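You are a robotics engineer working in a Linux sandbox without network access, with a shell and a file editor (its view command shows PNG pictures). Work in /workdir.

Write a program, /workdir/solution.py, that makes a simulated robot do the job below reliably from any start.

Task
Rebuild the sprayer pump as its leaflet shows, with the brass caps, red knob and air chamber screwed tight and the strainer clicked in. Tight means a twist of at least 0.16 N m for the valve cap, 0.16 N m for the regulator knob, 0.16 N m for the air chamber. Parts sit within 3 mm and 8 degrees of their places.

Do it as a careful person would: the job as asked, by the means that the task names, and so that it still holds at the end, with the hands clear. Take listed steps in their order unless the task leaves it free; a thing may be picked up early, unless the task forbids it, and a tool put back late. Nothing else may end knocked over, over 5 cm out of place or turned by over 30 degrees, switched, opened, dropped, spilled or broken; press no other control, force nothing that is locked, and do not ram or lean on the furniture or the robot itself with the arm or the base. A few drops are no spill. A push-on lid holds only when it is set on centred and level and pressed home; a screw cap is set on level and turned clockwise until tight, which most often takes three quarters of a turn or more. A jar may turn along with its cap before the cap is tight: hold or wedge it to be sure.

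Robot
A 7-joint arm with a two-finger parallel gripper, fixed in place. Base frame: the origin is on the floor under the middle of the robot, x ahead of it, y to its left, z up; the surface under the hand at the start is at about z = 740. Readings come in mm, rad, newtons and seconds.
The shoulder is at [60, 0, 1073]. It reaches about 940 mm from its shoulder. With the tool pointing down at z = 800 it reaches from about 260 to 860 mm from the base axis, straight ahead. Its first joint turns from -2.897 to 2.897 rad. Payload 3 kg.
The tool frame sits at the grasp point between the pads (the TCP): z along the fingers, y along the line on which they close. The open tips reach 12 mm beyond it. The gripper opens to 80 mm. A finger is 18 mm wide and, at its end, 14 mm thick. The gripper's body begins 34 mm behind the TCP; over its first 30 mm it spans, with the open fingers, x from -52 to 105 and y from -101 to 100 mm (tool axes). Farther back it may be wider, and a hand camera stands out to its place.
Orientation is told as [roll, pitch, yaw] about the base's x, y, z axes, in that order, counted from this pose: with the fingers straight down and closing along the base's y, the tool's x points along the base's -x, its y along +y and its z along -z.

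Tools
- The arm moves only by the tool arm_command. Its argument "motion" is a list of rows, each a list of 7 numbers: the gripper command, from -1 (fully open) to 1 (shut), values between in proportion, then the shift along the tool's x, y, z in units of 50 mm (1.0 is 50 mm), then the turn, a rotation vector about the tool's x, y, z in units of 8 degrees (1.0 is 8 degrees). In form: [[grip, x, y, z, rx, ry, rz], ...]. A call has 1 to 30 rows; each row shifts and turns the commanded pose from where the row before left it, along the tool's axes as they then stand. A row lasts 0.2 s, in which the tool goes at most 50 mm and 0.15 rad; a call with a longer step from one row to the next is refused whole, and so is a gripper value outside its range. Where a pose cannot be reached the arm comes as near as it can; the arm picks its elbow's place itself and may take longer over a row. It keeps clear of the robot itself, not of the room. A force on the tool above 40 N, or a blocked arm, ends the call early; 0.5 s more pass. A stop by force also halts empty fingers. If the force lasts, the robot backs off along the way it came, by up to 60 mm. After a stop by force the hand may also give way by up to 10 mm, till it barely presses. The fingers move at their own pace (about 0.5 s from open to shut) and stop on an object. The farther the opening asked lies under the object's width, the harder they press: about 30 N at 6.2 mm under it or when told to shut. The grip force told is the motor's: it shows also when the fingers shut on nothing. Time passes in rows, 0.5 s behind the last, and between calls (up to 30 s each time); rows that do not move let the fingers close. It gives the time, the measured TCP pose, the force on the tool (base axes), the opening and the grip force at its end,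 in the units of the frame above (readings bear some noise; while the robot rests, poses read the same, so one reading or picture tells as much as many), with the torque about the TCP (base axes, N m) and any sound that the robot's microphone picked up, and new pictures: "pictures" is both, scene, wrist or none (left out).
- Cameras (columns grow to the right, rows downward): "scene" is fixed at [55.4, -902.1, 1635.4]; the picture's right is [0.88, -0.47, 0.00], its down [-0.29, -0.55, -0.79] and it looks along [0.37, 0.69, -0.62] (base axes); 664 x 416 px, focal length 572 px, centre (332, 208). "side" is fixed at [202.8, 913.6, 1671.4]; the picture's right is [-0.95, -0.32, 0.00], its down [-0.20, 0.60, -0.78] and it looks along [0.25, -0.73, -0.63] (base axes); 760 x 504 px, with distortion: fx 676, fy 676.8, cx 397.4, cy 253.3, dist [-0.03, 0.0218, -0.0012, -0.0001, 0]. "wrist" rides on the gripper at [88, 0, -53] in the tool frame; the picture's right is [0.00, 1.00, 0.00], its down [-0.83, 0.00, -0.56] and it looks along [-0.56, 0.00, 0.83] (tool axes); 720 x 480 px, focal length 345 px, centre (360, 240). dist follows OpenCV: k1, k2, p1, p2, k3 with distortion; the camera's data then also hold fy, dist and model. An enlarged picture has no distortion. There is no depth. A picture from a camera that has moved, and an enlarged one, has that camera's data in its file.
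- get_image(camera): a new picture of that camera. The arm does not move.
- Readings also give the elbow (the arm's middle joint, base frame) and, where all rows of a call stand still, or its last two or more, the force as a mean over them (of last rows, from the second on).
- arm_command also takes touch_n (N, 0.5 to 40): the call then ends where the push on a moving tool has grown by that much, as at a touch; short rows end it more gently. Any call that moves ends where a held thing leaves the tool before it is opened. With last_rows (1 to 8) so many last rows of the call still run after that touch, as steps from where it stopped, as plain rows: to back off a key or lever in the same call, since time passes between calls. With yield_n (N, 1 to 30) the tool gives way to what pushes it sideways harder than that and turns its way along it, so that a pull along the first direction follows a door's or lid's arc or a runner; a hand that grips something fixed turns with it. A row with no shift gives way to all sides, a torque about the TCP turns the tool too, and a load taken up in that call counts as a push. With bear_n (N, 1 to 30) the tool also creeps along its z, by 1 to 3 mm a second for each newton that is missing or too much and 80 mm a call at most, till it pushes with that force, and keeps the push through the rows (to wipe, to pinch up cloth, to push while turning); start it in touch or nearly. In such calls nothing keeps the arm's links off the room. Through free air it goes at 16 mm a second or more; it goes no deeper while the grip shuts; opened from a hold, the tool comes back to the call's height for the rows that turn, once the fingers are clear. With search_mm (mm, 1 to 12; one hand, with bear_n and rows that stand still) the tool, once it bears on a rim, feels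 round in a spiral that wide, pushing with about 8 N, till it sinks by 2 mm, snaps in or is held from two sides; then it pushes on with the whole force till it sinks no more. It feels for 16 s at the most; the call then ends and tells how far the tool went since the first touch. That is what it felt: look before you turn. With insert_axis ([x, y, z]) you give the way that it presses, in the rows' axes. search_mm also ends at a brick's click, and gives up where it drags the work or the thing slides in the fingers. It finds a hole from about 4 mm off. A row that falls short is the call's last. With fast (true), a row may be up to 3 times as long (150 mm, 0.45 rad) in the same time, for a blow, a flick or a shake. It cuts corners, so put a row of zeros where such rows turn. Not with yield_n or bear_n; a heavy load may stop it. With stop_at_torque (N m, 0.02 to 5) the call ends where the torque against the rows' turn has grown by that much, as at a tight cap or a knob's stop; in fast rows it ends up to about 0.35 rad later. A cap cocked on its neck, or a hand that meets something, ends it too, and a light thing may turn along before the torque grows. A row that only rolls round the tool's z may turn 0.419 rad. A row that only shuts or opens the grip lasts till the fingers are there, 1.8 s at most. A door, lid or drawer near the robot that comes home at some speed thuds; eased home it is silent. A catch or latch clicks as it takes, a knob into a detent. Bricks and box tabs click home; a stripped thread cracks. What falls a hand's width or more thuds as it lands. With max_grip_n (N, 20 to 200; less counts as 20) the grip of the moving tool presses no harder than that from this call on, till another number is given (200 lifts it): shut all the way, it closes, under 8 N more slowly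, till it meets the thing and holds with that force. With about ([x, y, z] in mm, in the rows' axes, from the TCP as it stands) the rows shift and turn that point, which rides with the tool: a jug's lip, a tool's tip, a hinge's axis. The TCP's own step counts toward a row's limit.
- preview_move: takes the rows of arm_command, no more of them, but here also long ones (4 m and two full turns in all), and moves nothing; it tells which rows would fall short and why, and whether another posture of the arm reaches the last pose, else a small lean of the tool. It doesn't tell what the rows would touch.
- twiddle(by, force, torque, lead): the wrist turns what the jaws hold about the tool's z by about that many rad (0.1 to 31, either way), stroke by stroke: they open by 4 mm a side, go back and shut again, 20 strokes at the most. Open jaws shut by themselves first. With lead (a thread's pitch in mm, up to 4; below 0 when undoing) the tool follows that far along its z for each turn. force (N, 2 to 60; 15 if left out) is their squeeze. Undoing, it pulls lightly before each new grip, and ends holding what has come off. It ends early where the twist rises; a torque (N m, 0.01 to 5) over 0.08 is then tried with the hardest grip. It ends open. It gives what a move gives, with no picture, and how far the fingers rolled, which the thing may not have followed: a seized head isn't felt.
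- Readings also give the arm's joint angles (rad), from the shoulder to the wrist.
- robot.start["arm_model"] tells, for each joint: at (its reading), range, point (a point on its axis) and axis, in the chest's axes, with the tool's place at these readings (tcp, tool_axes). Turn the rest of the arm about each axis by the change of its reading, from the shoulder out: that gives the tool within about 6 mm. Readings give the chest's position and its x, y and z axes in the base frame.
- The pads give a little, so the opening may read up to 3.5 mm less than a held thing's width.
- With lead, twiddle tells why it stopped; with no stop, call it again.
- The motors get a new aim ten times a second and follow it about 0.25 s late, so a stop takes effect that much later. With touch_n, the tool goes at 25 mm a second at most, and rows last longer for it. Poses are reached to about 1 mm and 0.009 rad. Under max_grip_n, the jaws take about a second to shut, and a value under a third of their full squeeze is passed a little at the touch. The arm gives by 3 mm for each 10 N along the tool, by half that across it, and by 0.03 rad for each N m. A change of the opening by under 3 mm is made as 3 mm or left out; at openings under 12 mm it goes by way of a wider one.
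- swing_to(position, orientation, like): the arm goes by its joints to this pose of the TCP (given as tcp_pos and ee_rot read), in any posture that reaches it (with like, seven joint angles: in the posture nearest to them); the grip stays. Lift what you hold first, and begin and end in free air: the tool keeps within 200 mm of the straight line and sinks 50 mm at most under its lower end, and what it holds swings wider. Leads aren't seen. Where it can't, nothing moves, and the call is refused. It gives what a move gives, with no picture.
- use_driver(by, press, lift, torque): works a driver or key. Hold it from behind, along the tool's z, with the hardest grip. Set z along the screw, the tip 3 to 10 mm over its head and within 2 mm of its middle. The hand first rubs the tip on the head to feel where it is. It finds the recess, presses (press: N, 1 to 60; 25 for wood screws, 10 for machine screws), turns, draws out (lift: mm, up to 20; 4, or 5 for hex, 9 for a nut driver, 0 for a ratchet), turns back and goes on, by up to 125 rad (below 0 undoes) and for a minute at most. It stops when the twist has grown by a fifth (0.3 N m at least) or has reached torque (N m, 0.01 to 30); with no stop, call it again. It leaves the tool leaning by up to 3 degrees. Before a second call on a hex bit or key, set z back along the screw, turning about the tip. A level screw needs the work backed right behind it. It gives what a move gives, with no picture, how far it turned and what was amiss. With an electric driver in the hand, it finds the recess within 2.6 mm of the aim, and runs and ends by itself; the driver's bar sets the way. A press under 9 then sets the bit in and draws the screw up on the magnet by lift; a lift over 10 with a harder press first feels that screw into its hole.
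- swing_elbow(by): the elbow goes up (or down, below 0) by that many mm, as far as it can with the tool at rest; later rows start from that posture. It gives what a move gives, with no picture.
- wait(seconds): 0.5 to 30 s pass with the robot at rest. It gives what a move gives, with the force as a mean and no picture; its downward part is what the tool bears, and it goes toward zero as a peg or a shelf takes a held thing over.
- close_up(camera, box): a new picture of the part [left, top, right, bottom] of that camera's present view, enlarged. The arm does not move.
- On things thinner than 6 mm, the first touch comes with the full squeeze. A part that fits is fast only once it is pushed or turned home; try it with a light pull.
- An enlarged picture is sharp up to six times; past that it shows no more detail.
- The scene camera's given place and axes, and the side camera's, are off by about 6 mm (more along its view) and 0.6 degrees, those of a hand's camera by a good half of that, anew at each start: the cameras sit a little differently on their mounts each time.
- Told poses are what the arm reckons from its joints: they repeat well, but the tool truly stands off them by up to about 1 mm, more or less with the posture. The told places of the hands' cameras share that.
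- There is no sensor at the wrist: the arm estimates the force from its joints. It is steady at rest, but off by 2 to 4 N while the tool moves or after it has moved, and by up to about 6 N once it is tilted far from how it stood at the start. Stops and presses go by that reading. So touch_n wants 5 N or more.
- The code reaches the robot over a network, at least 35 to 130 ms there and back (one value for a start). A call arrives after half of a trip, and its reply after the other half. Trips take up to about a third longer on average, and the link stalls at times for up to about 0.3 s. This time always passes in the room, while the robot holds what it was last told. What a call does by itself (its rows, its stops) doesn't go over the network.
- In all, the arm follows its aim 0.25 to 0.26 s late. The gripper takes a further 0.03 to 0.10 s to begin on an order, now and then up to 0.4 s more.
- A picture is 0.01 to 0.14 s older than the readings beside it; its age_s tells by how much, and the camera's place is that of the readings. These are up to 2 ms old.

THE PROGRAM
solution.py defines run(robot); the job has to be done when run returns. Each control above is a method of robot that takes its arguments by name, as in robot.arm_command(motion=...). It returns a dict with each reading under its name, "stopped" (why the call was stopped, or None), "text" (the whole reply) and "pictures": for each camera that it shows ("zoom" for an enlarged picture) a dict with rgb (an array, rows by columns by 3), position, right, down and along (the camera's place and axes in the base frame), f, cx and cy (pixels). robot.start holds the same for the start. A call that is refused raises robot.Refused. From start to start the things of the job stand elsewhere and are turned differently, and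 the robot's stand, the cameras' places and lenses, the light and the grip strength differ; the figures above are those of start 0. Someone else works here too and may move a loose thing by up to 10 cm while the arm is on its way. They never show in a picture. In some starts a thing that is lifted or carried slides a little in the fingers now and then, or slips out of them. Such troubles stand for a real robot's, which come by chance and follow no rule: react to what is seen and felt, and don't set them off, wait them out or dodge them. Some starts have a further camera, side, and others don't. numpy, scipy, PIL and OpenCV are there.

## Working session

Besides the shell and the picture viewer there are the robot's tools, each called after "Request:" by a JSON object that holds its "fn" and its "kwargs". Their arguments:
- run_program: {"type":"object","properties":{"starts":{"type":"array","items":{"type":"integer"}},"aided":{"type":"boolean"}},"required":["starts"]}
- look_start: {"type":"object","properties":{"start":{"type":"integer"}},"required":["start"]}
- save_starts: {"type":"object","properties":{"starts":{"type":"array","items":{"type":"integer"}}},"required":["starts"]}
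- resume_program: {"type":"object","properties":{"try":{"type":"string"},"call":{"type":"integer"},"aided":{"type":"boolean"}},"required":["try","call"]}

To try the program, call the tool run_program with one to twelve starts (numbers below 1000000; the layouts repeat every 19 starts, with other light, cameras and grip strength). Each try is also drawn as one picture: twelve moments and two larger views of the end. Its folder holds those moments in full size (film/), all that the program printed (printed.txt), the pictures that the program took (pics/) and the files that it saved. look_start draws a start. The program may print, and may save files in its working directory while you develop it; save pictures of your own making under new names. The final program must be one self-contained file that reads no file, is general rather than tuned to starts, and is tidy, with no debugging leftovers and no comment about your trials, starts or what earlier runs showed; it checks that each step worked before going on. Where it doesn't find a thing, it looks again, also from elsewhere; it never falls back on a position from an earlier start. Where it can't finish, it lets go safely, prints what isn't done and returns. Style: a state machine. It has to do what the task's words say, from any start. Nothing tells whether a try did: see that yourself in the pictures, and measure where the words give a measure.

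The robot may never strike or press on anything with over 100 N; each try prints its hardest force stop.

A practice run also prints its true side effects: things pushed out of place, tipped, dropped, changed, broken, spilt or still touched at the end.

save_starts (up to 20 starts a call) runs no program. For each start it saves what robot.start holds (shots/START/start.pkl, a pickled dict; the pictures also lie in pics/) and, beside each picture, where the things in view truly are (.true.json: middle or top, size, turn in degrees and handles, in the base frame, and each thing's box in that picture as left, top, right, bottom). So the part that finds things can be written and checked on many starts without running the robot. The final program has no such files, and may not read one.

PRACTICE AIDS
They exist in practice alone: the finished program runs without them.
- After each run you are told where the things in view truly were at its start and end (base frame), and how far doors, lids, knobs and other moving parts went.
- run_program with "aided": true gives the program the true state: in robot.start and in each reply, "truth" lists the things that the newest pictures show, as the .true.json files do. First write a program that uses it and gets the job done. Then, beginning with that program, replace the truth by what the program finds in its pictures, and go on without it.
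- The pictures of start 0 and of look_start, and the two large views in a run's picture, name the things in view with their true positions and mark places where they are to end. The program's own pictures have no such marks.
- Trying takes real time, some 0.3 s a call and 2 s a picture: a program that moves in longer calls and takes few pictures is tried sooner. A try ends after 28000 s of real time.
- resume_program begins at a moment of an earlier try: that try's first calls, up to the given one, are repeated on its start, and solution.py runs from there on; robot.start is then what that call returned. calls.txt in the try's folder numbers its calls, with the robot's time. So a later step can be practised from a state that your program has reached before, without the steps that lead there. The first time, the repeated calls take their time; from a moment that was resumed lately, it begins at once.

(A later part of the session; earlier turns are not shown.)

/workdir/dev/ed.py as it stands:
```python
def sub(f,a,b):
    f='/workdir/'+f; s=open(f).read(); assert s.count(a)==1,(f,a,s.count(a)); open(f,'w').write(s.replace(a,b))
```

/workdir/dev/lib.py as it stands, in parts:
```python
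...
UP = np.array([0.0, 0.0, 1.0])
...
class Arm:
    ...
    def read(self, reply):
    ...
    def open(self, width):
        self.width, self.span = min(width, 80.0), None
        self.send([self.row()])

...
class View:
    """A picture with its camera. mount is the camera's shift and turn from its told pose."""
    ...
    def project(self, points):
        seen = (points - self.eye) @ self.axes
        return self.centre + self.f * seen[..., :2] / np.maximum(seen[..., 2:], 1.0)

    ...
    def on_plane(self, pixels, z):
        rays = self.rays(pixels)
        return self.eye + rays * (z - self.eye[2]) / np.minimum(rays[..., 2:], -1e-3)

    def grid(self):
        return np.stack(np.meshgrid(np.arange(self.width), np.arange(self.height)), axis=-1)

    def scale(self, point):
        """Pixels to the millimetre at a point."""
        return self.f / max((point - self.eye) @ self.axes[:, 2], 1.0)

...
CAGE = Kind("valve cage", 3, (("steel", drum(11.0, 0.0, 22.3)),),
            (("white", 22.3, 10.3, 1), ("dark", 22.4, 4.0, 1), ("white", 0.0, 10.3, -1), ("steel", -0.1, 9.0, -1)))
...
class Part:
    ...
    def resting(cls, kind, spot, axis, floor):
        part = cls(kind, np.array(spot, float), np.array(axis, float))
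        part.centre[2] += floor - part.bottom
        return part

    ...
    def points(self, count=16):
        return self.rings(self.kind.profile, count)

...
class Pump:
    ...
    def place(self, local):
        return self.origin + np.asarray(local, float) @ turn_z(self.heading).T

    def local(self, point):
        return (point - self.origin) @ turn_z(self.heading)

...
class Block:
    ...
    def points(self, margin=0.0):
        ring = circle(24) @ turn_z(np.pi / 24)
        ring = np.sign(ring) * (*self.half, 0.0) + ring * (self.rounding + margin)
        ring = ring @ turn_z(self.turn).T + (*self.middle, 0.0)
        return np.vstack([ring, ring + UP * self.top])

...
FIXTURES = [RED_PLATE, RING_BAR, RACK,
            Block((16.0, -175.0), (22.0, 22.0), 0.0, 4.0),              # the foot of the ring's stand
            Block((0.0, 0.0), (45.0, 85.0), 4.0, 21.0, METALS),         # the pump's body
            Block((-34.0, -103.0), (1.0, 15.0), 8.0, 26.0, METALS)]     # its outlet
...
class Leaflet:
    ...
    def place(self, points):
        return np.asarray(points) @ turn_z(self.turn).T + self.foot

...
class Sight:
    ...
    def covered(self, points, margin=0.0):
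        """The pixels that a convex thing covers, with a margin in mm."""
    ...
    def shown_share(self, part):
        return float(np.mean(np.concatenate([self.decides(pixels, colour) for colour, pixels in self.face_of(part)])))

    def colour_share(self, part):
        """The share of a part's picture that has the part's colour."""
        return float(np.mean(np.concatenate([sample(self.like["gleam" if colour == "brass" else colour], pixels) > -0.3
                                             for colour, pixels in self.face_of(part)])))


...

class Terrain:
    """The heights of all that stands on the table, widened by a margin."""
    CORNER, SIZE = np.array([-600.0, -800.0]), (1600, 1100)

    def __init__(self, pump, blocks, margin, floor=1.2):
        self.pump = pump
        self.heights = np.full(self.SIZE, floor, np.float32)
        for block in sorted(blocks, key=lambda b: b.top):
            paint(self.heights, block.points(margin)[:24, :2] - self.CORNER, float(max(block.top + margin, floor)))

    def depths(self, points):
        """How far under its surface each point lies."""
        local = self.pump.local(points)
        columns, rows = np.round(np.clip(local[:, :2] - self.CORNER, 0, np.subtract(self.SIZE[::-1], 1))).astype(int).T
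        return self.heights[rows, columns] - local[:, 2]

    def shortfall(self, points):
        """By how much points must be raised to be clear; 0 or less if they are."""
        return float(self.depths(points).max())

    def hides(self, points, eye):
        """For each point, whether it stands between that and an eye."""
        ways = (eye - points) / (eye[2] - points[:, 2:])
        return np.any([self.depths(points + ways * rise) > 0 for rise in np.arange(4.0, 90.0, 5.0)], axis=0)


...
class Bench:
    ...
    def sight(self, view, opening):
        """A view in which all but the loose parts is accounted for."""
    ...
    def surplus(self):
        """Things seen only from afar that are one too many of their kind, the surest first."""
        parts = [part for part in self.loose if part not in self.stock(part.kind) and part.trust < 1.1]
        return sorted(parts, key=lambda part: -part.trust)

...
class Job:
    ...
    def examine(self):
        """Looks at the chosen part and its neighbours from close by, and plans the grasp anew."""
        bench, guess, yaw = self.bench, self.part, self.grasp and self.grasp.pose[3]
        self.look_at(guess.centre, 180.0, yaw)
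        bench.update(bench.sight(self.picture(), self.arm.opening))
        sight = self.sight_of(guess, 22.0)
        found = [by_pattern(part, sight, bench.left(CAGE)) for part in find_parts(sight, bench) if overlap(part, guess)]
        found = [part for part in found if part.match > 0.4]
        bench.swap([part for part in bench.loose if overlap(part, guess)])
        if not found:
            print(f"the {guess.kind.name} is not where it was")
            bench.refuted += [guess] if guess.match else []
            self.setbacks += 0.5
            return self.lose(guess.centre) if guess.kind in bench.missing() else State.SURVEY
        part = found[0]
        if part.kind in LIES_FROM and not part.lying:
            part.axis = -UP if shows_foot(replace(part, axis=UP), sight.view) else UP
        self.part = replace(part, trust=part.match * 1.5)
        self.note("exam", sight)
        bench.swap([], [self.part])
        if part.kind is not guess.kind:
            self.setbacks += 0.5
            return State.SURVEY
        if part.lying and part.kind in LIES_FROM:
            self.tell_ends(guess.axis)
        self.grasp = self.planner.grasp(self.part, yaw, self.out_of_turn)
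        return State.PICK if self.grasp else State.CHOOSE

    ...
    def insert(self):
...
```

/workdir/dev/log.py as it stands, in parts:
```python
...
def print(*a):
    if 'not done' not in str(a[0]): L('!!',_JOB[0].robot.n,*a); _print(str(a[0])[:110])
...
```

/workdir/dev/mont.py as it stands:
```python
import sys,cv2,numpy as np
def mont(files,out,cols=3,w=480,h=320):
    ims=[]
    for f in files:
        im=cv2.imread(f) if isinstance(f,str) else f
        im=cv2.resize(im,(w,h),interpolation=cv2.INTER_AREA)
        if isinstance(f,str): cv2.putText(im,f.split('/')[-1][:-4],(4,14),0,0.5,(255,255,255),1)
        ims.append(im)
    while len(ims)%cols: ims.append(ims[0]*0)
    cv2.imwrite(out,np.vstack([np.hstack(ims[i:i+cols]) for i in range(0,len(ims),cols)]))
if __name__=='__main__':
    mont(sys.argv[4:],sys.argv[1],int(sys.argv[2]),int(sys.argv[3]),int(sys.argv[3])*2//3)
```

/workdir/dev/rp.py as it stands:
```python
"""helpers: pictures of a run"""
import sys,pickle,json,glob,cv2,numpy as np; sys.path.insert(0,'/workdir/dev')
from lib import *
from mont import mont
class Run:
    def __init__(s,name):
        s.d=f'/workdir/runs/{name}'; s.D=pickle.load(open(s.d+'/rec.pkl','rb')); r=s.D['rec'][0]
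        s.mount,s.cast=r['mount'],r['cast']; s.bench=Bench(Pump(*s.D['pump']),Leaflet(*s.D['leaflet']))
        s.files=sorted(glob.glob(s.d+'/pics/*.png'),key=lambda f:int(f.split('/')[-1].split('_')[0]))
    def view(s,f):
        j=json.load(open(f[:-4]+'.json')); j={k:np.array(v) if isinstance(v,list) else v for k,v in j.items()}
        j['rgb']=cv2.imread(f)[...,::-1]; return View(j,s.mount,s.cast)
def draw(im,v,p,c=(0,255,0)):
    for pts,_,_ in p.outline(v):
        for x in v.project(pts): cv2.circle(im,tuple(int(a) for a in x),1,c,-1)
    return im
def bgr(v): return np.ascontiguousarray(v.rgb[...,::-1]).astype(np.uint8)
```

```bash
cd /workdir && sed -n 23,26p src/30_view.py; cat > dev/t53.py <<'E'
import sys; sys.path.insert(0,'/workdir/dev')
from rp import *
R=Run('040_start77'); B=R.bench; B.upset={CAGE}; p=Part.resting(CAGE,np.array([330.,-52,751]),UP,B.pump.origin[2])
print([l.split()[0] for l in open(R.d+'/calls.txt') if 'get_image' in l and 374<int(l.split()[0])<506])
for f in R.files:
    n=int(f.split('/')[-1].split('_')[0])
    if 374<n<506 and 'wrist' in f:
        v=R.view(f); S=B.sight(v,60.)
        if S.shown_share(p)>0: print(n,B.pump.local(v.eye).round(),round(S.shown_share(p),2),round(S.colour_share(p),2),end=' | ')
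print(); print(open(R.d+'/log.txt').read().split('INJECT #374')[1].split('!! 515')[0][-420:])
E
python dev/t53.py
```

```text
    def project(self, points):
        seen = (points - self.eye) @ self.axes
        return self.centre + self.f * seen[..., :2] / np.maximum(seen[..., 2:], 1.0)

['380', '383', '385', '387', '390', '392', '394', '397', '399', '401', '403', '405', '407', '409', '411', '414', '416', '418', '422', '455', '479']
422 [-317.   48.  282.] 1.0 1.0 | 433 [-199. -272.  382.] 0.83 0.96 | 435 [-200.   17.  382.] 1.0 0.98 | 437 [-200.  297.  382.] 1.0 1.0 | 446 [-118.  130.  262.] 1.0 1.0 | 449 [-119.  -90.  262.] 1.0 1.0 | 460 [-290. -133.  301.] 1.0 0.98 | 462 [-290.  147.  302.] 1.0 0.96 | 
1.6,0.5,0.2],0)
646s #483 cage pre FIT at[579.0,60.0,752.0] m0.95 y0.1 p0.0 fit[-0.5,-0.5] 0.84 sh1.00 co0.62 truth[0.2,0.7,-0.9]
654s #490 cage over o21.2 fit[0.2,0.3] 0.15 sh0.00 co0.62 truth([0.5,0.4,0.9],0)
664s #497 cage in high -0.3 z799.5 o21.2 F[-3.0,-2.0,5.0]
671s #503 cage touch -1.0 z805.2 o0.0 F[-2.0,-1.0,5.0]
!! 505 choose: no valve cage is in sight
686s #513 cage touch -6.1 z800.1 o0.0 F[-1.0,-1.0,0.0]
```

```bash
cd /workdir && python - <<'E'
import sys; sys.path.insert(0,'dev')
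from ed import sub
sub('src/70_job.py','bench.refuted += [guess] if guess.match else []','bench.refuted += [guess] if guess.match and guess.trust < CLOSE_TRUST else []')
sub('src/50_bench.py','part.trust < 1.1]','part.trust < CLOSE_TRUST]')
sub('src/50_bench.py','''
class Terrain:''','''
CLOSE_TRUST = 1.1       # only a look from close by earns a part more trust than this


class Terrain:''')
E
./build.sh dev/log.py dev/inject.py; awk 'length>120' dev/lib.py | head; grep -n -B4 "^CLOSE_TRUST" dev/lib.py
```

```text
1011-
1012-def fit_resting(part, sights):
1013-    return fit_outline(part, sights, np.eye(3)[:2], [UP] if part.lying else [])
1014-
1015:CLOSE_TRUST = 1.1       # only a look from close by earns a part more trust than this
```

Request:
{"fn": "run_program", "kwargs": {"starts": [95,96,97,98,99,100], "aided": true}}

```text
start 95: the program ran to its end; ended at 2044 s after 1130 calls; force stops 0; side effects: none; picture: runs/041_start95/film.png
truly, at the start (base frame, mm): valve seat middle [767.0, -125.0, 744.0], turned 46.0 degrees; valve ball middle [550.0, 207.0, 748.0], turned 165.0 degrees; valve seat middle [826.0, 132.0, 744.0], turned 154.0 degrees; valve ball middle [587.0, 209.0, 748.0], turned -107.0 degrees; valve seat middle [747.0, -66.0, 744.0], turned 153.0 degrees; valve ball middle [572.0, 274.0, 748.0], turned -109.0 degrees; valve seat middle [775.0, 20.0, 744.0], turned -170.0 degrees; valve ball middle [541.0, 237.0, 748.0], turned -92.0 degrees; valve cage middle [421.0, 131.0, 751.0], turned 94.0 degrees; valve cage middle [700.0, 39.0, 751.0], turned 45.0 degrees; valve cage middle [410.0, -8.0, 751.0], turned -4.0 degrees; regulator plunger middle [779.0, 258.0, 754.0], turned -142.0 degrees; regulator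 spring middle [777.0, 125.0, 751.0], turned 44.0 degrees; sealing ring middle [680.0, -285.0, 757.0], turned -90.0 degrees; valve cap middle [491.0, -37.0, 751.0], turned -106.0 degrees; valve cap middle [774.0, -218.0, 751.0], turned -17.0 degrees
truly, at the end (base frame, mm): 
the valve seat is not home
insert: the part has slipped out of the fingers
insert: the part has slipped out of the fingers
the valve cage is not at its port
insert: the part has slipped out of the fingers
insert: the part has slipped out of the fingers
the sealing ring is not at its port
the air chamber is not where it was

start 96: the program ran to its end; ended at 1300 s after 796 calls; force stops 0; side effects: none; picture: runs/041_start96/film.png
truly, at the start (base frame, mm): valve seat middle [771.0, -71.0, 744.0], turned -114.0 degrees; valve ball middle [563.0, -47.0, 748.0], turned -172.0 degrees; valve seat middle [419.0, 44.0, 744.0], turned 174.0 degrees; valve ball middle [589.0, 7.0, 748.0], turned -68.0 degrees; valve seat middle [530.0, 81.0, 744.0], turned -44.0 degrees; valve ball middle [751.0, 95.0, 748.0], turned -59.0 degrees; valve seat middle [542.0, 6.0, 744.0], turned -37.0 degrees; valve ball middle [790.0, 38.0, 748.0], turned -165.0 degrees; valve cage middle [855.0, 155.0, 751.0], turned -94.0 degrees; valve cage middle [474.0, 114.0, 751.0], turned 44.0 degrees; valve cage middle [680.0, 287.0, 751.0], turned 35.0 degrees; regulator plunger middle [572.0, 182.0, 754.0], turned -167.0 degrees; regulator spring middle [505.0, 237.0, 751.0], turned 53.0 degrees; sealing ring middle [680.0, -285.0, 757.0], turned -90.0 degrees; valve cap middle [509.0, -466.0, 751.0], turned 65.0 degrees; valve cap middle [543.0, -124.0, 751.0], turned -45.0 degrees
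truly, at the end (base frame, mm): valve seat middle [698.0, -38.0, 766.0], turned -111.0 degrees; valve ball middle [630.0, -46.0, 776.0], turned -175.0 degrees; valve seat middle [630.0, -46.0, 766.0], turned 175.0 degrees; valve ball middle [698.0, -38.0, 776.0], turned -47.0 degrees; valve seat middle [630.0, -110.0, 766.0], turned -33.0 degrees; valve ball middle [630.0, -174.0, 776.0], turned -65.0 degrees; valve seat middle [630.0, -174.0, 766.0], turned -48.0 degrees; valve ball middle [630.0, -110.0, 776.0], turned 176.0 degrees; valve cage middle [630.0, -110.0, 782.0], turned -111.0 degrees; valve cage middle [630.0, -46.0, 782.0], turned 44.0 degrees; valve cage middle [554.0, -40.0, 751.0], turned -110.0 degrees; regulator plunger middle [572.0, 182.0, 754.0], turned -167.0 degrees; regulator spring middle [505.0, 237.0, 751.0], turned 53.0 degrees; sealing ring middle [680.0, -285.0, 757.0], turned -90.0 degrees; valve cap middle [509.0, -466.0, 751.0], turned 65.0 degrees; valve cap middle [543.0, -124.0, 751.0], turned -45.0 degrees
insert: the part has slipped out of the fingers
the valve cage is not at its port
the fingers hold no valve cage
the fingers hold no valve cage
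the fingers hold no valve cage
choose: no valve cage is in sight
the valve cage is not at its port
the fingers hold no valve cage
the fingers hold no valve cage
the fingers hold no valve cage
choose: no valve cage is in sight
the valve cage is not at its port
the fingers hold no valve cage
the fingers hold no valve cage
the fingers hold no valve cage
choose: no valve cage is in sight
the valve cage is not at its port

start 97: the program ran to its end; ended at 794 s after 429 calls; force stops 0; side effects: none; picture: runs/041_start97/film.png
truly, at the start (base frame, mm): valve seat middle [721.0, 135.0, 744.0], turned 44.0 degrees; valve ball middle [674.0, 290.0, 748.0], turned -156.0 degrees; valve seat middle [446.0, 274.0, 744.0], turned 29.0 degrees; valve ball middle [596.0, 79.0, 748.0], turned -104.0 degrees; valve seat middle [784.0, -187.0, 744.0], turned 1.0 degrees; valve ball middle [789.0, 137.0, 748.0], turned -64.0 degrees; valve seat middle [781.0, 14.0, 744.0], turned -69.0 degrees; valve ball middle [510.0, -112.0, 748.0], turned -174.0 degrees; valve cage middle [794.0, 84.0, 751.0], turned -11.0 degrees; valve cage middle [523.0, 37.0, 751.0], turned -146.0 degrees; valve cage middle [750.0, 218.0, 751.0], turned -66.0 degrees; regulator plunger middle [469.0, -38.0, 754.0], turned -124.0 degrees; regulator spring middle [729.0, 342.0, 751.0], turned -114.0 degrees; sealing ring middle [680.0, -235.0, 757.0], turned -90.0 degrees; valve cap middle [539.0, -29.0, 751.0], turned -73.0 degrees; valve cap middle [578.0, -242.0, 751.0], turned 147.0 degrees
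truly, at the end (base frame, mm): valve seat middle [681.0, -30.0, 769.0], turned -135.0 degrees; valve ball middle [674.0, 290.0, 748.0], turned -156.0 degrees; valve seat middle [630.0, 4.0, 766.0], turned 27.0 degrees; valve ball middle [596.0, 79.0, 748.0], turned -104.0 degrees; valve seat middle [630.0, -60.0, 766.0], turned 0.0 degrees; valve ball middle [789.0, 137.0, 748.0], turned -64.0 degrees; valve seat middle [630.0, -124.0, 766.0], turned -75.0 degrees; valve ball middle [510.0, -112.0, 748.0], turned -174.0 degrees; valve cage middle [794.0, 84.0, 751.0], turned -11.0 degrees; valve cage middle [523.0, 37.0, 751.0], turned -146.0 degrees; valve cage middle [750.0, 218.0, 751.0], turned -66.0 degrees; regulator plunger middle [469.0, -38.0, 754.0], turned -124.0 degrees; regulator spring middle [729.0, 342.0, 751.0], turned -114.0 degrees; sealing ring middle [680.0, -235.0, 757.0], turned -90.0 degrees; valve cap middle [539.0, -29.0, 751.0], turned -73.0 degrees; valve cap middle [578.0, -242.0, 751.0], turned 147.0 degrees
insert: the part has slipped out of the fingers
the valve seat is not at its port
insert: the part has slipped out of the fingers
the valve seat is not at its port
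no valve seat seems within reach
the valve seat is not where it was
the fingers hold no valve seat
the fingers hold no valve seat
the fingers hold no valve seat
no valve seat seems within reach
the fingers hold no valve seat
the fingers hold no valve seat
the fingers hold no valve seat
no valve seat seems within reach
the fingers hold no valve seat
the fingers hold no valve seat
the fingers hold no valve seat
no valve seat seems within reach
the fingers hold no valve seat
the fingers hold no valve seat
the fingers hold no valve seat

start 98: the program ran to its end; ended at 2427 s after 1427 calls; force stops 1, the hardest at 40 N; side effects: none; picture: runs/041_start98/film.png
truly, at the start (base frame, mm): valve seat middle [773.0, 160.0, 744.0], turned 31.0 degrees; valve ball middle [815.0, 173.0, 748.0], turned -99.0 degrees; valve seat middle [504.0, 234.0, 744.0], turned 92.0 degrees; valve ball middle [581.0, 80.0, 748.0], turned 84.0 degrees; valve seat middle [729.0, 104.0, 744.0], turned -14.0 degrees; valve ball middle [753.0, 208.0, 748.0], turned -89.0 degrees; valve seat middle [745.0, 2.0, 744.0], turned 7.0 degrees; valve ball middle [595.0, 196.0, 748.0], turned 127.0 degrees; valve cage middle [852.0, 282.0, 751.0], turned 21.0 degrees; valve cage middle [421.0, 200.0, 751.0], turned -167.0 degrees; valve cage middle [528.0, 39.0, 751.0], turned 25.0 degrees; regulator plunger middle [460.0, -66.0, 754.0], turned -89.0 degrees; regulator spring middle [617.0, 310.0, 751.0], turned -137.0 degrees; sealing ring middle [680.0, -235.0, 757.0], turned -90.0 degrees; valve cap middle [786.0, -121.0, 751.0], turned 120.0 degrees; valve cap middle [857.0, -309.0, 751.0], turned -4.0 degrees
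truly, at the end (base frame, mm): valve seat middle [697.0, 12.0, 766.0], turned 34.0 degrees; valve ball middle [697.0, 12.0, 776.0], turned -67.0 degrees; valve seat middle [630.0, -60.0, 766.0], turned 153.0 degrees; valve ball middle [630.0, -124.0, 776.0], turned 82.0 degrees; valve seat middle [630.0, 4.0, 766.0], turned -35.0 degrees; valve ball middle [630.0, 4.0, 776.0], turned -57.0 degrees; valve seat middle [630.0, -124.0, 766.0], turned 11.0 degrees; valve ball middle [630.0, -60.0, 776.0], turned 119.0 degrees; valve cage middle [630.0, -124.0, 782.0], turned 21.0 degrees; valve cage middle [630.0, -60.0, 782.0], turned -172.0 degrees; valve cage middle [630.0, 5.0, 782.0], turned 20.0 degrees; regulator plunger middle [699.0, 12.0, 798.0], turned 155.0 degrees; regulator spring middle [700.0, 12.0, 805.0], turned -145.0 degrees; sealing ring middle [698.0, -60.0, 777.0], turned -84.0 degrees; valve cap middle [630.0, -60.0, 786.0], turned 99.0 degrees; valve cap middle [630.0, -124.0, 786.0], turned 16.0 degrees
insert: the part has slipped out of the fingers
insert: the part has slipped out of the fingers
the valve seat is not at its port
insert: the part has slipped out of the fingers
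no valve seat seems within reach
no valve seat seems within reach
no valve seat seems within reach
no valve seat seems within reach
insert: the part has slipped out of the fingers
the valve cage is not at its port
put_down: the part has slipped out of the fingers
the valve cage seems to have been moved
insert: the part has slipped out of the fingers
the regulator plunger is not where it was
insert: the part has slipped out of the fingers
no sealing ring seems within reach
no sealing ring seems within reach
no sealing ring seems within reach
the fingers hold no sealing ring
the fingers hold no sealing ring
the fingers hold no sealing ring
no sealing ring seems within reach

start 99: the program ran to its end; ended at 2182 s after 1329 calls; force stops 0; side effects: none; picture: runs/041_start99/film.png
truly, at the start (base frame, mm): valve seat middle [595.0, -37.0, 744.0], turned -49.0 degrees; valve ball middle [819.0, -16.0, 748.0], turned 63.0 degrees; valve seat middle [552.0, -248.0, 744.0], turned -45.0 degrees; valve ball middle [628.0, -91.0, 748.0], turned -73.0 degrees; valve seat middle [632.0, 125.0, 744.0], turned 114.0 degrees; valve ball middle [734.0, -271.0, 754.0], turned -8.0 degrees; valve seat middle [779.0, 38.0, 744.0], turned -40.0 degrees; valve ball middle [635.0, 68.0, 748.0], turned 60.0 degrees; valve cage middle [813.0, -59.0, 751.0], turned 107.0 degrees; valve cage middle [833.0, -115.0, 751.0], turned 138.0 degrees; valve cage middle [484.0, -164.0, 751.0], turned 58.0 degrees; regulator plunger middle [835.0, 71.0, 754.0], turned -50.0 degrees; regulator spring middle [769.0, 106.0, 751.0], turned 62.0 degrees; sealing ring middle [732.0, -332.0, 757.0], turned -87.0 degrees; valve cap middle [808.0, -336.0, 751.0], turned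 -64.0 degrees; valve cap middle [651.0, -360.0, 751.0], turned -5.0 degrees
truly, at the end (base frame, mm): valve seat middle [680.0, -224.0, 766.0], turned -33.0 degrees; valve ball middle [680.0, -224.0, 776.0], turned 73.0 degrees; valve seat middle [680.0, -160.0, 766.0], turned -42.0 degrees; valve ball middle [680.0, -160.0, 776.0], turned -66.0 degrees; valve seat middle [748.0, -88.0, 766.0], turned 165.0 degrees; valve ball middle [748.0, -88.0, 776.0], turned 18.0 degrees; valve seat middle [680.0, -96.0, 766.0], turned -45.0 degrees; valve ball middle [680.0, -96.0, 776.0], turned 45.0 degrees; valve cage middle [681.0, -224.0, 782.0], turned 151.0 degrees; valve cage middle [680.0, -96.0, 782.0], turned 137.0 degrees; valve cage middle [680.0, -160.0, 782.0], turned 55.0 degrees; regulator plunger middle [749.0, -87.0, 798.0], turned -140.0 degrees; regulator spring middle [749.0, -86.0, 805.0], turned 55.0 degrees; sealing ring middle [732.0, -332.0, 757.0], turned -87.0 degrees; valve cap middle [680.0, -160.0, 786.0], turned -61.0 degrees; valve cap middle [680.0, -224.0, 786.0], turned -127.0 degrees
insert: the part has slipped out of the fingers
the valve seat is not at its port
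insert: the seat has slid in the fingers
insert: the part has slipped out of the fingers
insert: the part has slipped out of the fingers
insert: the part has slipped out of the fingers
put_down: the part has slipped out of the fingers
insert: the part has slipped out of the fingers
pick: the part has slipped out of the fingers
insert: the part has slipped out of the fingers
the regulator plunger is not at its port
insert: the regulator plunger does not go in
insert: the part has slipped out of the fingers
the regulator knob is not at its port
choose: no regulator knob is in sight
the regulator knob is not at its port
choose: no regulator knob is in sight
the regulator knob is not at its port
choose: no regulator knob is in sight
the regulator knob is not at its port
choose: no regulator knob is in sight
the regulator knob is not at its port
choose: no regulator knob is in sight
the regulator knob is not at its port

start 100: the program ran to its end; ended at 749 s after 362 calls; force stops 0; side effects: none; picture: runs/041_start100/film.png
truly, at the start (base frame, mm): valve seat middle [780.0, -282.0, 744.0], turned -59.0 degrees; valve ball middle [763.0, 67.0, 748.0], turned 72.0 degrees; valve seat middle [723.0, 21.0, 744.0], turned 82.0 degrees; valve ball middle [606.0, 179.0, 748.0], turned 167.0 degrees; valve seat middle [568.0, -332.0, 744.0], turned 83.0 degrees; valve ball middle [779.0, -102.0, 748.0], turned -4.0 degrees; valve seat middle [539.0, -108.0, 744.0], turned -130.0 degrees; valve ball middle [735.0, -360.0, 748.0], turned -168.0 degrees; valve cage middle [803.0, 179.0, 751.0], turned -177.0 degrees; valve cage middle [793.0, -230.0, 751.0], turned 64.0 degrees; valve cage middle [863.0, 76.0, 751.0], turned 132.0 degrees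; regulator plunger middle [785.0, -161.0, 754.0], turned 134.0 degrees; regulator spring middle [931.0, 146.0, 751.0], turned 134.0 degrees; sealing ring middle [680.0, -385.0, 757.0], turned -90.0 degrees; valve cap middle [455.0, -397.0, 751.0], turned -150.0 degrees; valve cap middle [477.0, -230.0, 751.0], turned 87.0 degrees
truly, at the end (base frame, mm): valve seat middle [630.0, -210.0, 766.0], turned -53.0 degrees; valve ball middle [763.0, 67.0, 748.0], turned 72.0 degrees; valve seat middle [630.0, -146.0, 766.0], turned 76.0 degrees; valve ball middle [606.0, 179.0, 748.0], turned 167.0 degrees; valve seat middle [663.0, -238.0, 765.0], turned 49.0 degrees; valve ball middle [779.0, -102.0, 748.0], turned -4.0 degrees; valve seat middle [630.0, -274.0, 766.0], turned -133.0 degrees; valve ball middle [735.0, -360.0, 748.0], turned -168.0 degrees; valve cage middle [803.0, 179.0, 751.0], turned -177.0 degrees; valve cage middle [793.0, -230.0, 751.0], turned 64.0 degrees; valve cage middle [863.0, 76.0, 751.0], turned 132.0 degrees; regulator plunger middle [785.0, -161.0, 754.0], turned 134.0 degrees; regulator spring middle [931.0, 146.0, 751.0], turned 134.0 degrees; sealing ring middle [680.0, -385.0, 757.0], turned -90.0 degrees; valve cap middle [455.0, -397.0, 751.0], turned -150.0 degrees; valve cap middle [477.0, -230.0, 751.0], turned 87.0 degrees
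insert: the part has slipped out of the fingers
no valve seat seems within reach
no valve seat seems within reach
no valve seat seems within reach
no valve seat seems within reach
no valve seat seems within reach
no valve seat seems within reach
no valve seat seems within reach
no valve seat seems within reach
no valve seat seems within reach
no valve seat seems within reach
no valve seat seems within reach
no valve seat seems within reach
no valve seat seems within reach
no valve seat seems within reach
no valve seat seems within reach
no valve seat seems within reach
```

```bash
cd /workdir; sed -i 's/^CLOSE_TRUST = 1.1/\n&/' src/50_bench.py; for s in 96 97 99 100; do echo "== $s"; grep -E 'INJECT|search|plan|landed|seized|END' runs/041_start$s/log.txt | sed -E 's/ z[0-9.]+ o[0-9.]+ F.*//' | cut -c1-95 | awk -v s=$s 's!=99 || /knob/' | head -9; done; tail -1 runs/041_start95/log.txt; cat src/55_stray.py
```

```text
== 96
INJECT #331 valve cage [-32.0,16.0,94.0]
493s #355 cage search (3036,[-8,30,30]) truth[([-8,31,32],180)]
493s #355 cage plan at[-8.0,31.0,41.0] y-1.6 p0.0 w16 o21
507s #360 cage landed 13.7 depth -14.4
529s #374 cage search (2975,[-7,30,30]) truth[([-7,31,32],180)]
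529s #374 cage plan at[-0.0,29.0,41.0] y-0.1 p0.0 w26 o31
547s #380 cage landed 1.7 depth -2.4
568s #394 cage search (3040,[-7,29,30]) truth[([-7,31,32],180)]
568s #394 cage plan at[-7.0,29.0,41.0] y-1.6 p0.0 w16 o21
== 97
INJECT #48 valve seat [-31.0,70.0,78.0]
INJECT #107 valve seat [-24.0,27.0,76.0]
302s #203 seat search (1996,[18,30,27]) truth[([17,30,29],155)]
302s #203 seat plan at[18.0,30.0,41.0] y-1.2 p0.0 w20 o25
317s #208 seat landed 2.6 depth -9.2
339s #222 seat search (2046,[18,29,27]) truth[([17,30,29],155)]
339s #222 seat plan at[18.0,36.0,41.0] y1.4 p0.0 w20 o25
358s #228 seat landed 2.9 depth -9.5
380s #242 seat search (2023,[18,30,27]) truth[([17,30,29],155)]
== 99
INJECT #1020 regulator knob [25.0,72.0,118.0]
1715s #1043 knob search None truth[]
1812s #1102 knob search None truth[]
1908s #1161 knob search None truth[]
2004s #1220 knob search None truth[]
2100s #1279 knob search None truth[]
== 100
INJECT #139 valve seat [-13.0,2.0,76.0]
254s #163 seat search (1694,[-1,-28,25]) truth[([-2,-28,25],180)]
254s #163 seat plan NONE
294s #179 seat search (1688,[-1,-28,25]) truth[([-2,-28,25],180)]
294s #179 seat plan NONE
332s #195 seat search (1693,[-1,-27,25]) truth[([-2,-28,25],180)]
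332s #195 seat plan NONE
372s #211 seat search (1730,[-1,-27,25]) truth[([-2,-28,25],180)]
372s #211 seat plan NONE
END 0


# ------------------------------------------------------------- parts that have fallen on the pump

GRAIN = 1.5             # the spacing of the points that stand for such a part


def fresh_pixels(kind, before, sight):
    """Where a sight shows a kind's colours and differs from an earlier view from the same place."""
    view, near = sight.view, np.ones((3, 3), np.uint8)
    source = before.project(view.on_plane(view.grid(), TABLE_Z + 20.0)).astype(np.float32)
    old, new = (np.log(cv2.GaussianBlur(rgb, (0, 0), 0.7) + 24.0)
                for rgb in (cv2.remap(before.rgb, source, None, cv2.INTER_LINEAR), view.rgb))
    old += np.median(new - old, axis=(0, 1))
    change = np.maximum(new - cv2.dilate(old, near), cv2.erode(old, near) - new).max(axis=2)
    like = np.max([sight.like["gleam" if colour == "brass" else colour] for colour, _ in kind.pieces], axis=0)
    least, gaps = (0.25, 3) if kind is RING else (0.15, 11)
    fresh = ((change > least) & (like > -0.3) & ~sight.hidden).astype(np.uint8)
    return cv2.morphologyEx(fresh, cv2.MORPH_CLOSE, cv2.getStructuringElement(cv2.MORPH_ELLIPSE, (gaps, gaps)))


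def find_stray(kind, befores, views, bench):
    """Points that fill a part which has come to lie on or by a fixture, however it leans; None if there is none.

    They are the thickest cluster of points that look new from all sides. Seen from above, it stands a little too high.
    """
    sights = [Sight(view, 80.0) for view in views]
    for sight, part in product(sights, bench.fitted + bench.others(kind)):
        sight.hidden |= sight.covered(part.points(), 2.0)
    masks = [fresh_pixels(kind, before, sight) for before, sight in zip(befores, sights)]
    points = np.vstack([view.on_plane(np.argwhere(mask)[:, ::-1], z) for view, mask in zip(views, masks)
                        for z in TABLE_Z + GRAIN * np.arange(1, 48)])
    points = points[Terrain(bench.pump, FIXTURES, 35.0, floor=-100.0).depths(points) > -70.0]
    points = np.unique(np.round(points / GRAIN), axis=0) * GRAIN
    size, solid = np.hypot(kind.height, 2.0 * kind.radius), replace(bench, loose=[]).terrain(0.0)
    points = points[(solid.depths(points) < 2.0) & (solid.depths(points) > -0.9 * size)]
    votes = np.zeros(len(points))
    for sight, mask in zip(sights, masks):
        pixels = sight.view.project(points)
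        seen = sight.decides(pixels, "steel") & ~solid.hides(points, sight.view.eye)
        votes += np.where(sample(mask, pixels) * sight.view.shows(pixels), 1.0, -1.0 * seen)
    fewest = 0.3 * np.pi * kind.radius ** 2 * kind.height / GRAIN ** 3
    for least in (3.0, 2.0):
        cloud = points[votes >= least]
        if len(cloud) > fewest:
            tree, radius = cKDTree(cloud[:, :2]), 0.6 * size
            spots = np.vstack([cloud + step for step in circle(8) * kind.radius])[:, :2]
            spots = np.unique(np.round(spots / 3.0), axis=0) * 3.0
            spot = spots[tree.query_ball_point(spots, radius, return_length=True).argmax()]
            cloud = cloud[tree.query_ball_point(spot, radius)]
            if len(cloud) > fewest:
                return cloud - UP * 3.0
    return None
```

```bash
cd /workdir && for d in runs/0{26,28,30,31,32,35,36,38,40,41}_*; do [ -f $d/log.txt ] && awk -v d=${d#runs/} '/INJECT/{inj=1;next} /^[0-9]+s #/{k=$3} /^!!.*slipped/{ if(!inj) printf "%s:%s:%s ", substr(d,10), k, substr($3,1,3); inj=0}' $d/log.txt; done; echo; grep -hE "plan at|landed" runs/03[56]_*/log.txt runs/041_start9[58]/log.txt | sed -E 's/ z[0-9.]+ o[0-9.]+ F.*//; s/^[0-9]+s #[0-9]+ //; s/\.0([],])/\1/g' | paste - - | sed -E 's/\t[a-z]+ / /' | cut -c1-80 | head -24
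```

```text
4:chamber:ins 19:cap:ins 20:cage:put 20:strainer:ins 26:spring:put 31:cap:ins 41:plunger:ins 41:spring:ins 41:spring:ins 41:ring:ins 59:cap:ins 60:cap:ins 61:chamber:put 61:chamber:put 68:seat:put 68:ring:ins 71:plunger:ins 71:knob:ins 71:ring:res 76:seat:res 76:seat:res 79:seat:res 79:seat:res 82:cage:ins 89:cage:ins 89:cage:put 89:cage:ins 89:spring:ins 98:cage:put 99:cap:put 99:cap:pic 
ball plan at[7,-37,34] y-0.1 p0.0 w16 o20 landed -0.6
plunger plan at[39,78,68] y0.8 p0.1 w16 o20 landed -0.2
plunger plan at[37,80,69] y1.3 p0.2 w18 o23 landed -1.3
knob plan at[82,3,20] y-0.0 p0.2 w38 o50 landed -5.5
ring plan at[2,-135,17] y-1.3 p0.1 w7 o15 landed -3.4
ring plan at[8,-132,19] y-1.8 p0.7 w7 o19 landed -1.8
ring plan at[10,-128,18] y1.2 p-0.4 w7 o15 landed -1.8
ring plan at[4,-137,17] y-1.3 p0.0 w7 o15 landed -4.3
seat plan at[0,-54,36] y-0.1 p0.0 w20 o28 landed -2.6
seat plan at[-75,66,18] y0.1 p-0.3 w19 o27 landed -2.0
ball plan at[-87,89,16] y-0.2 p0.0 w16 o28 landed -3.5
ball plan at[78,113,17] y0.3 p0.1 w16 o28 landed -3.9
cage plan at[28,115,25] y1.6 p0.1 w23 o31 landed -3.8
cap plan at[33,74,69] y0.8 p0.0 w16 o21 landed -2.2
cap plan at[34,82,70] y-1.1 p-0.4 w28 o36 landed -3.0
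cap plan at[36,79,71] y1.3 p0.2 w19 o27 landed -4.2
cap plan at[33,74,68] y0.8 p0.0 w16 o21 landed -1.6
cap plan at[39,77,69] y0.3 p0.1 w24 o29 landed -1.4
cap plan at[31,81,69] y-0.8 p-0.3 w33 o41 landed -2.8
cap plan at[28,78,69] y-0.2 p-0.3 w34 o42 landed -2.6
cap plan at[36,79,69] y1.3 p0.2 w18 o23 landed -2.1
cap plan at[38,68,69] y-1.3 p0.1 w24 o29 landed -1.1
cap plan at[34,73,68] y0.8 p0.0 w18 o23 landed -1.3
cap plan at[35,77,71] y-0.8 p-0.3 w35 o43 landed -2.5
```

```bash
cd /workdir && cat > dev/t54.py <<'E'
import sys; sys.path.insert(0,'/workdir/dev')
from rp import *
ims=[]
for name,k in (('041_start96',-1),('041_start97',0),('041_start99',-1),('041_start100',0)):
    R=Run(name); S=R.D['search'][k]; col=[]
    for i in (0,1):
        v=View(S['pics'][i],R.mount,R.cast); c=v.project(R.bench.pump.place(np.array([[0,0,25.]])))[0]; s=v.scale(R.bench.pump.origin)*150
        col.append(cv2.resize(cv2.getRectSubPix(bgr(v),(int(2*s),int(2*s)),tuple(map(float,c))),(340,340),interpolation=cv2.INTER_AREA))
    ims.append(np.vstack(col))
cv2.imwrite('/workdir/dev/m1.png',np.hstack(ims))
E
python dev/t54.py
```

```text
(no output)
```

View /workdir/dev/m1.png

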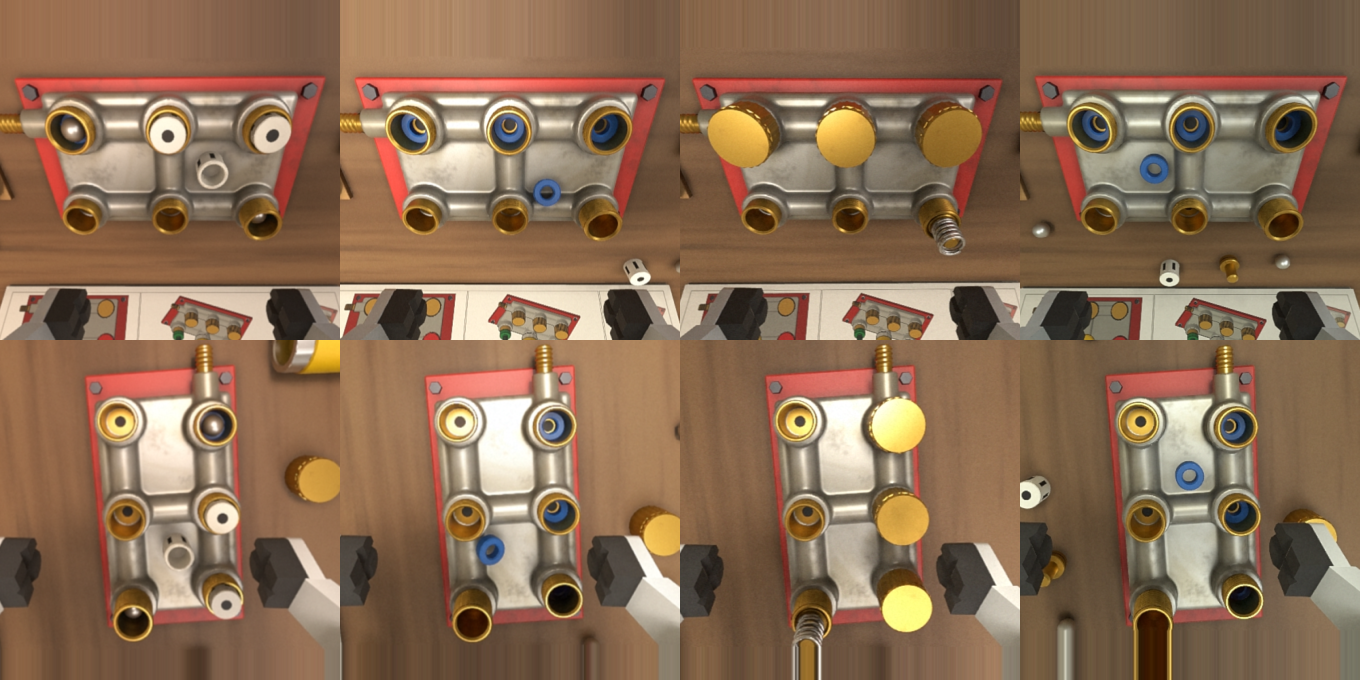

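```bash
cd /workdir; python - <<'E'
import sys; sys.path.insert(0,'/workdir/dev')
from rp import *
R=Run('041_start99'); ims=[]
im=cv2.imread(sorted(glob.glob(R.d+'/film/*.png'))[-1]); print(im.shape)
best=[]
for f in R.files[-32:]:
    v=R.view(f); S=R.bench.sight(v,80.); red=(S.like['red']>0.5)
    for b in FIXTURES[:1]: red&=~S.covered(R.bench.pump.place(b.points()),4)
    red&=~S.covered(R.bench.pump.place(R.bench.leaflet.points()),2)
    loc=R.bench.pump.local(v.on_plane(v.grid(),750))[...,:2]; red&=(abs(loc[...,1])<480)
    best.append((red.sum(),f,np.median(loc[red],axis=0).round() if red.any() else None))
best.sort(key=lambda b:-b[0]); print([(b[0],b[2]) for b in best[:4]], R.bench.leaflet)
cv2.imwrite('dev/m1.png',np.hstack([cv2.resize(im,(int(im.shape[1]*400/im.shape[0]),400)),cv2.resize(cv2.imread(best[0][1]),(600,400))]))
E
```

```text
(400, 640, 3)
[(np.int64(0), None), (np.int64(0), None), (np.int64(0), None), (np.int64(0), None)] Leaflet(foot=array([164. ,  -0.7,   0. ]), turn=np.float64(0.0))
```

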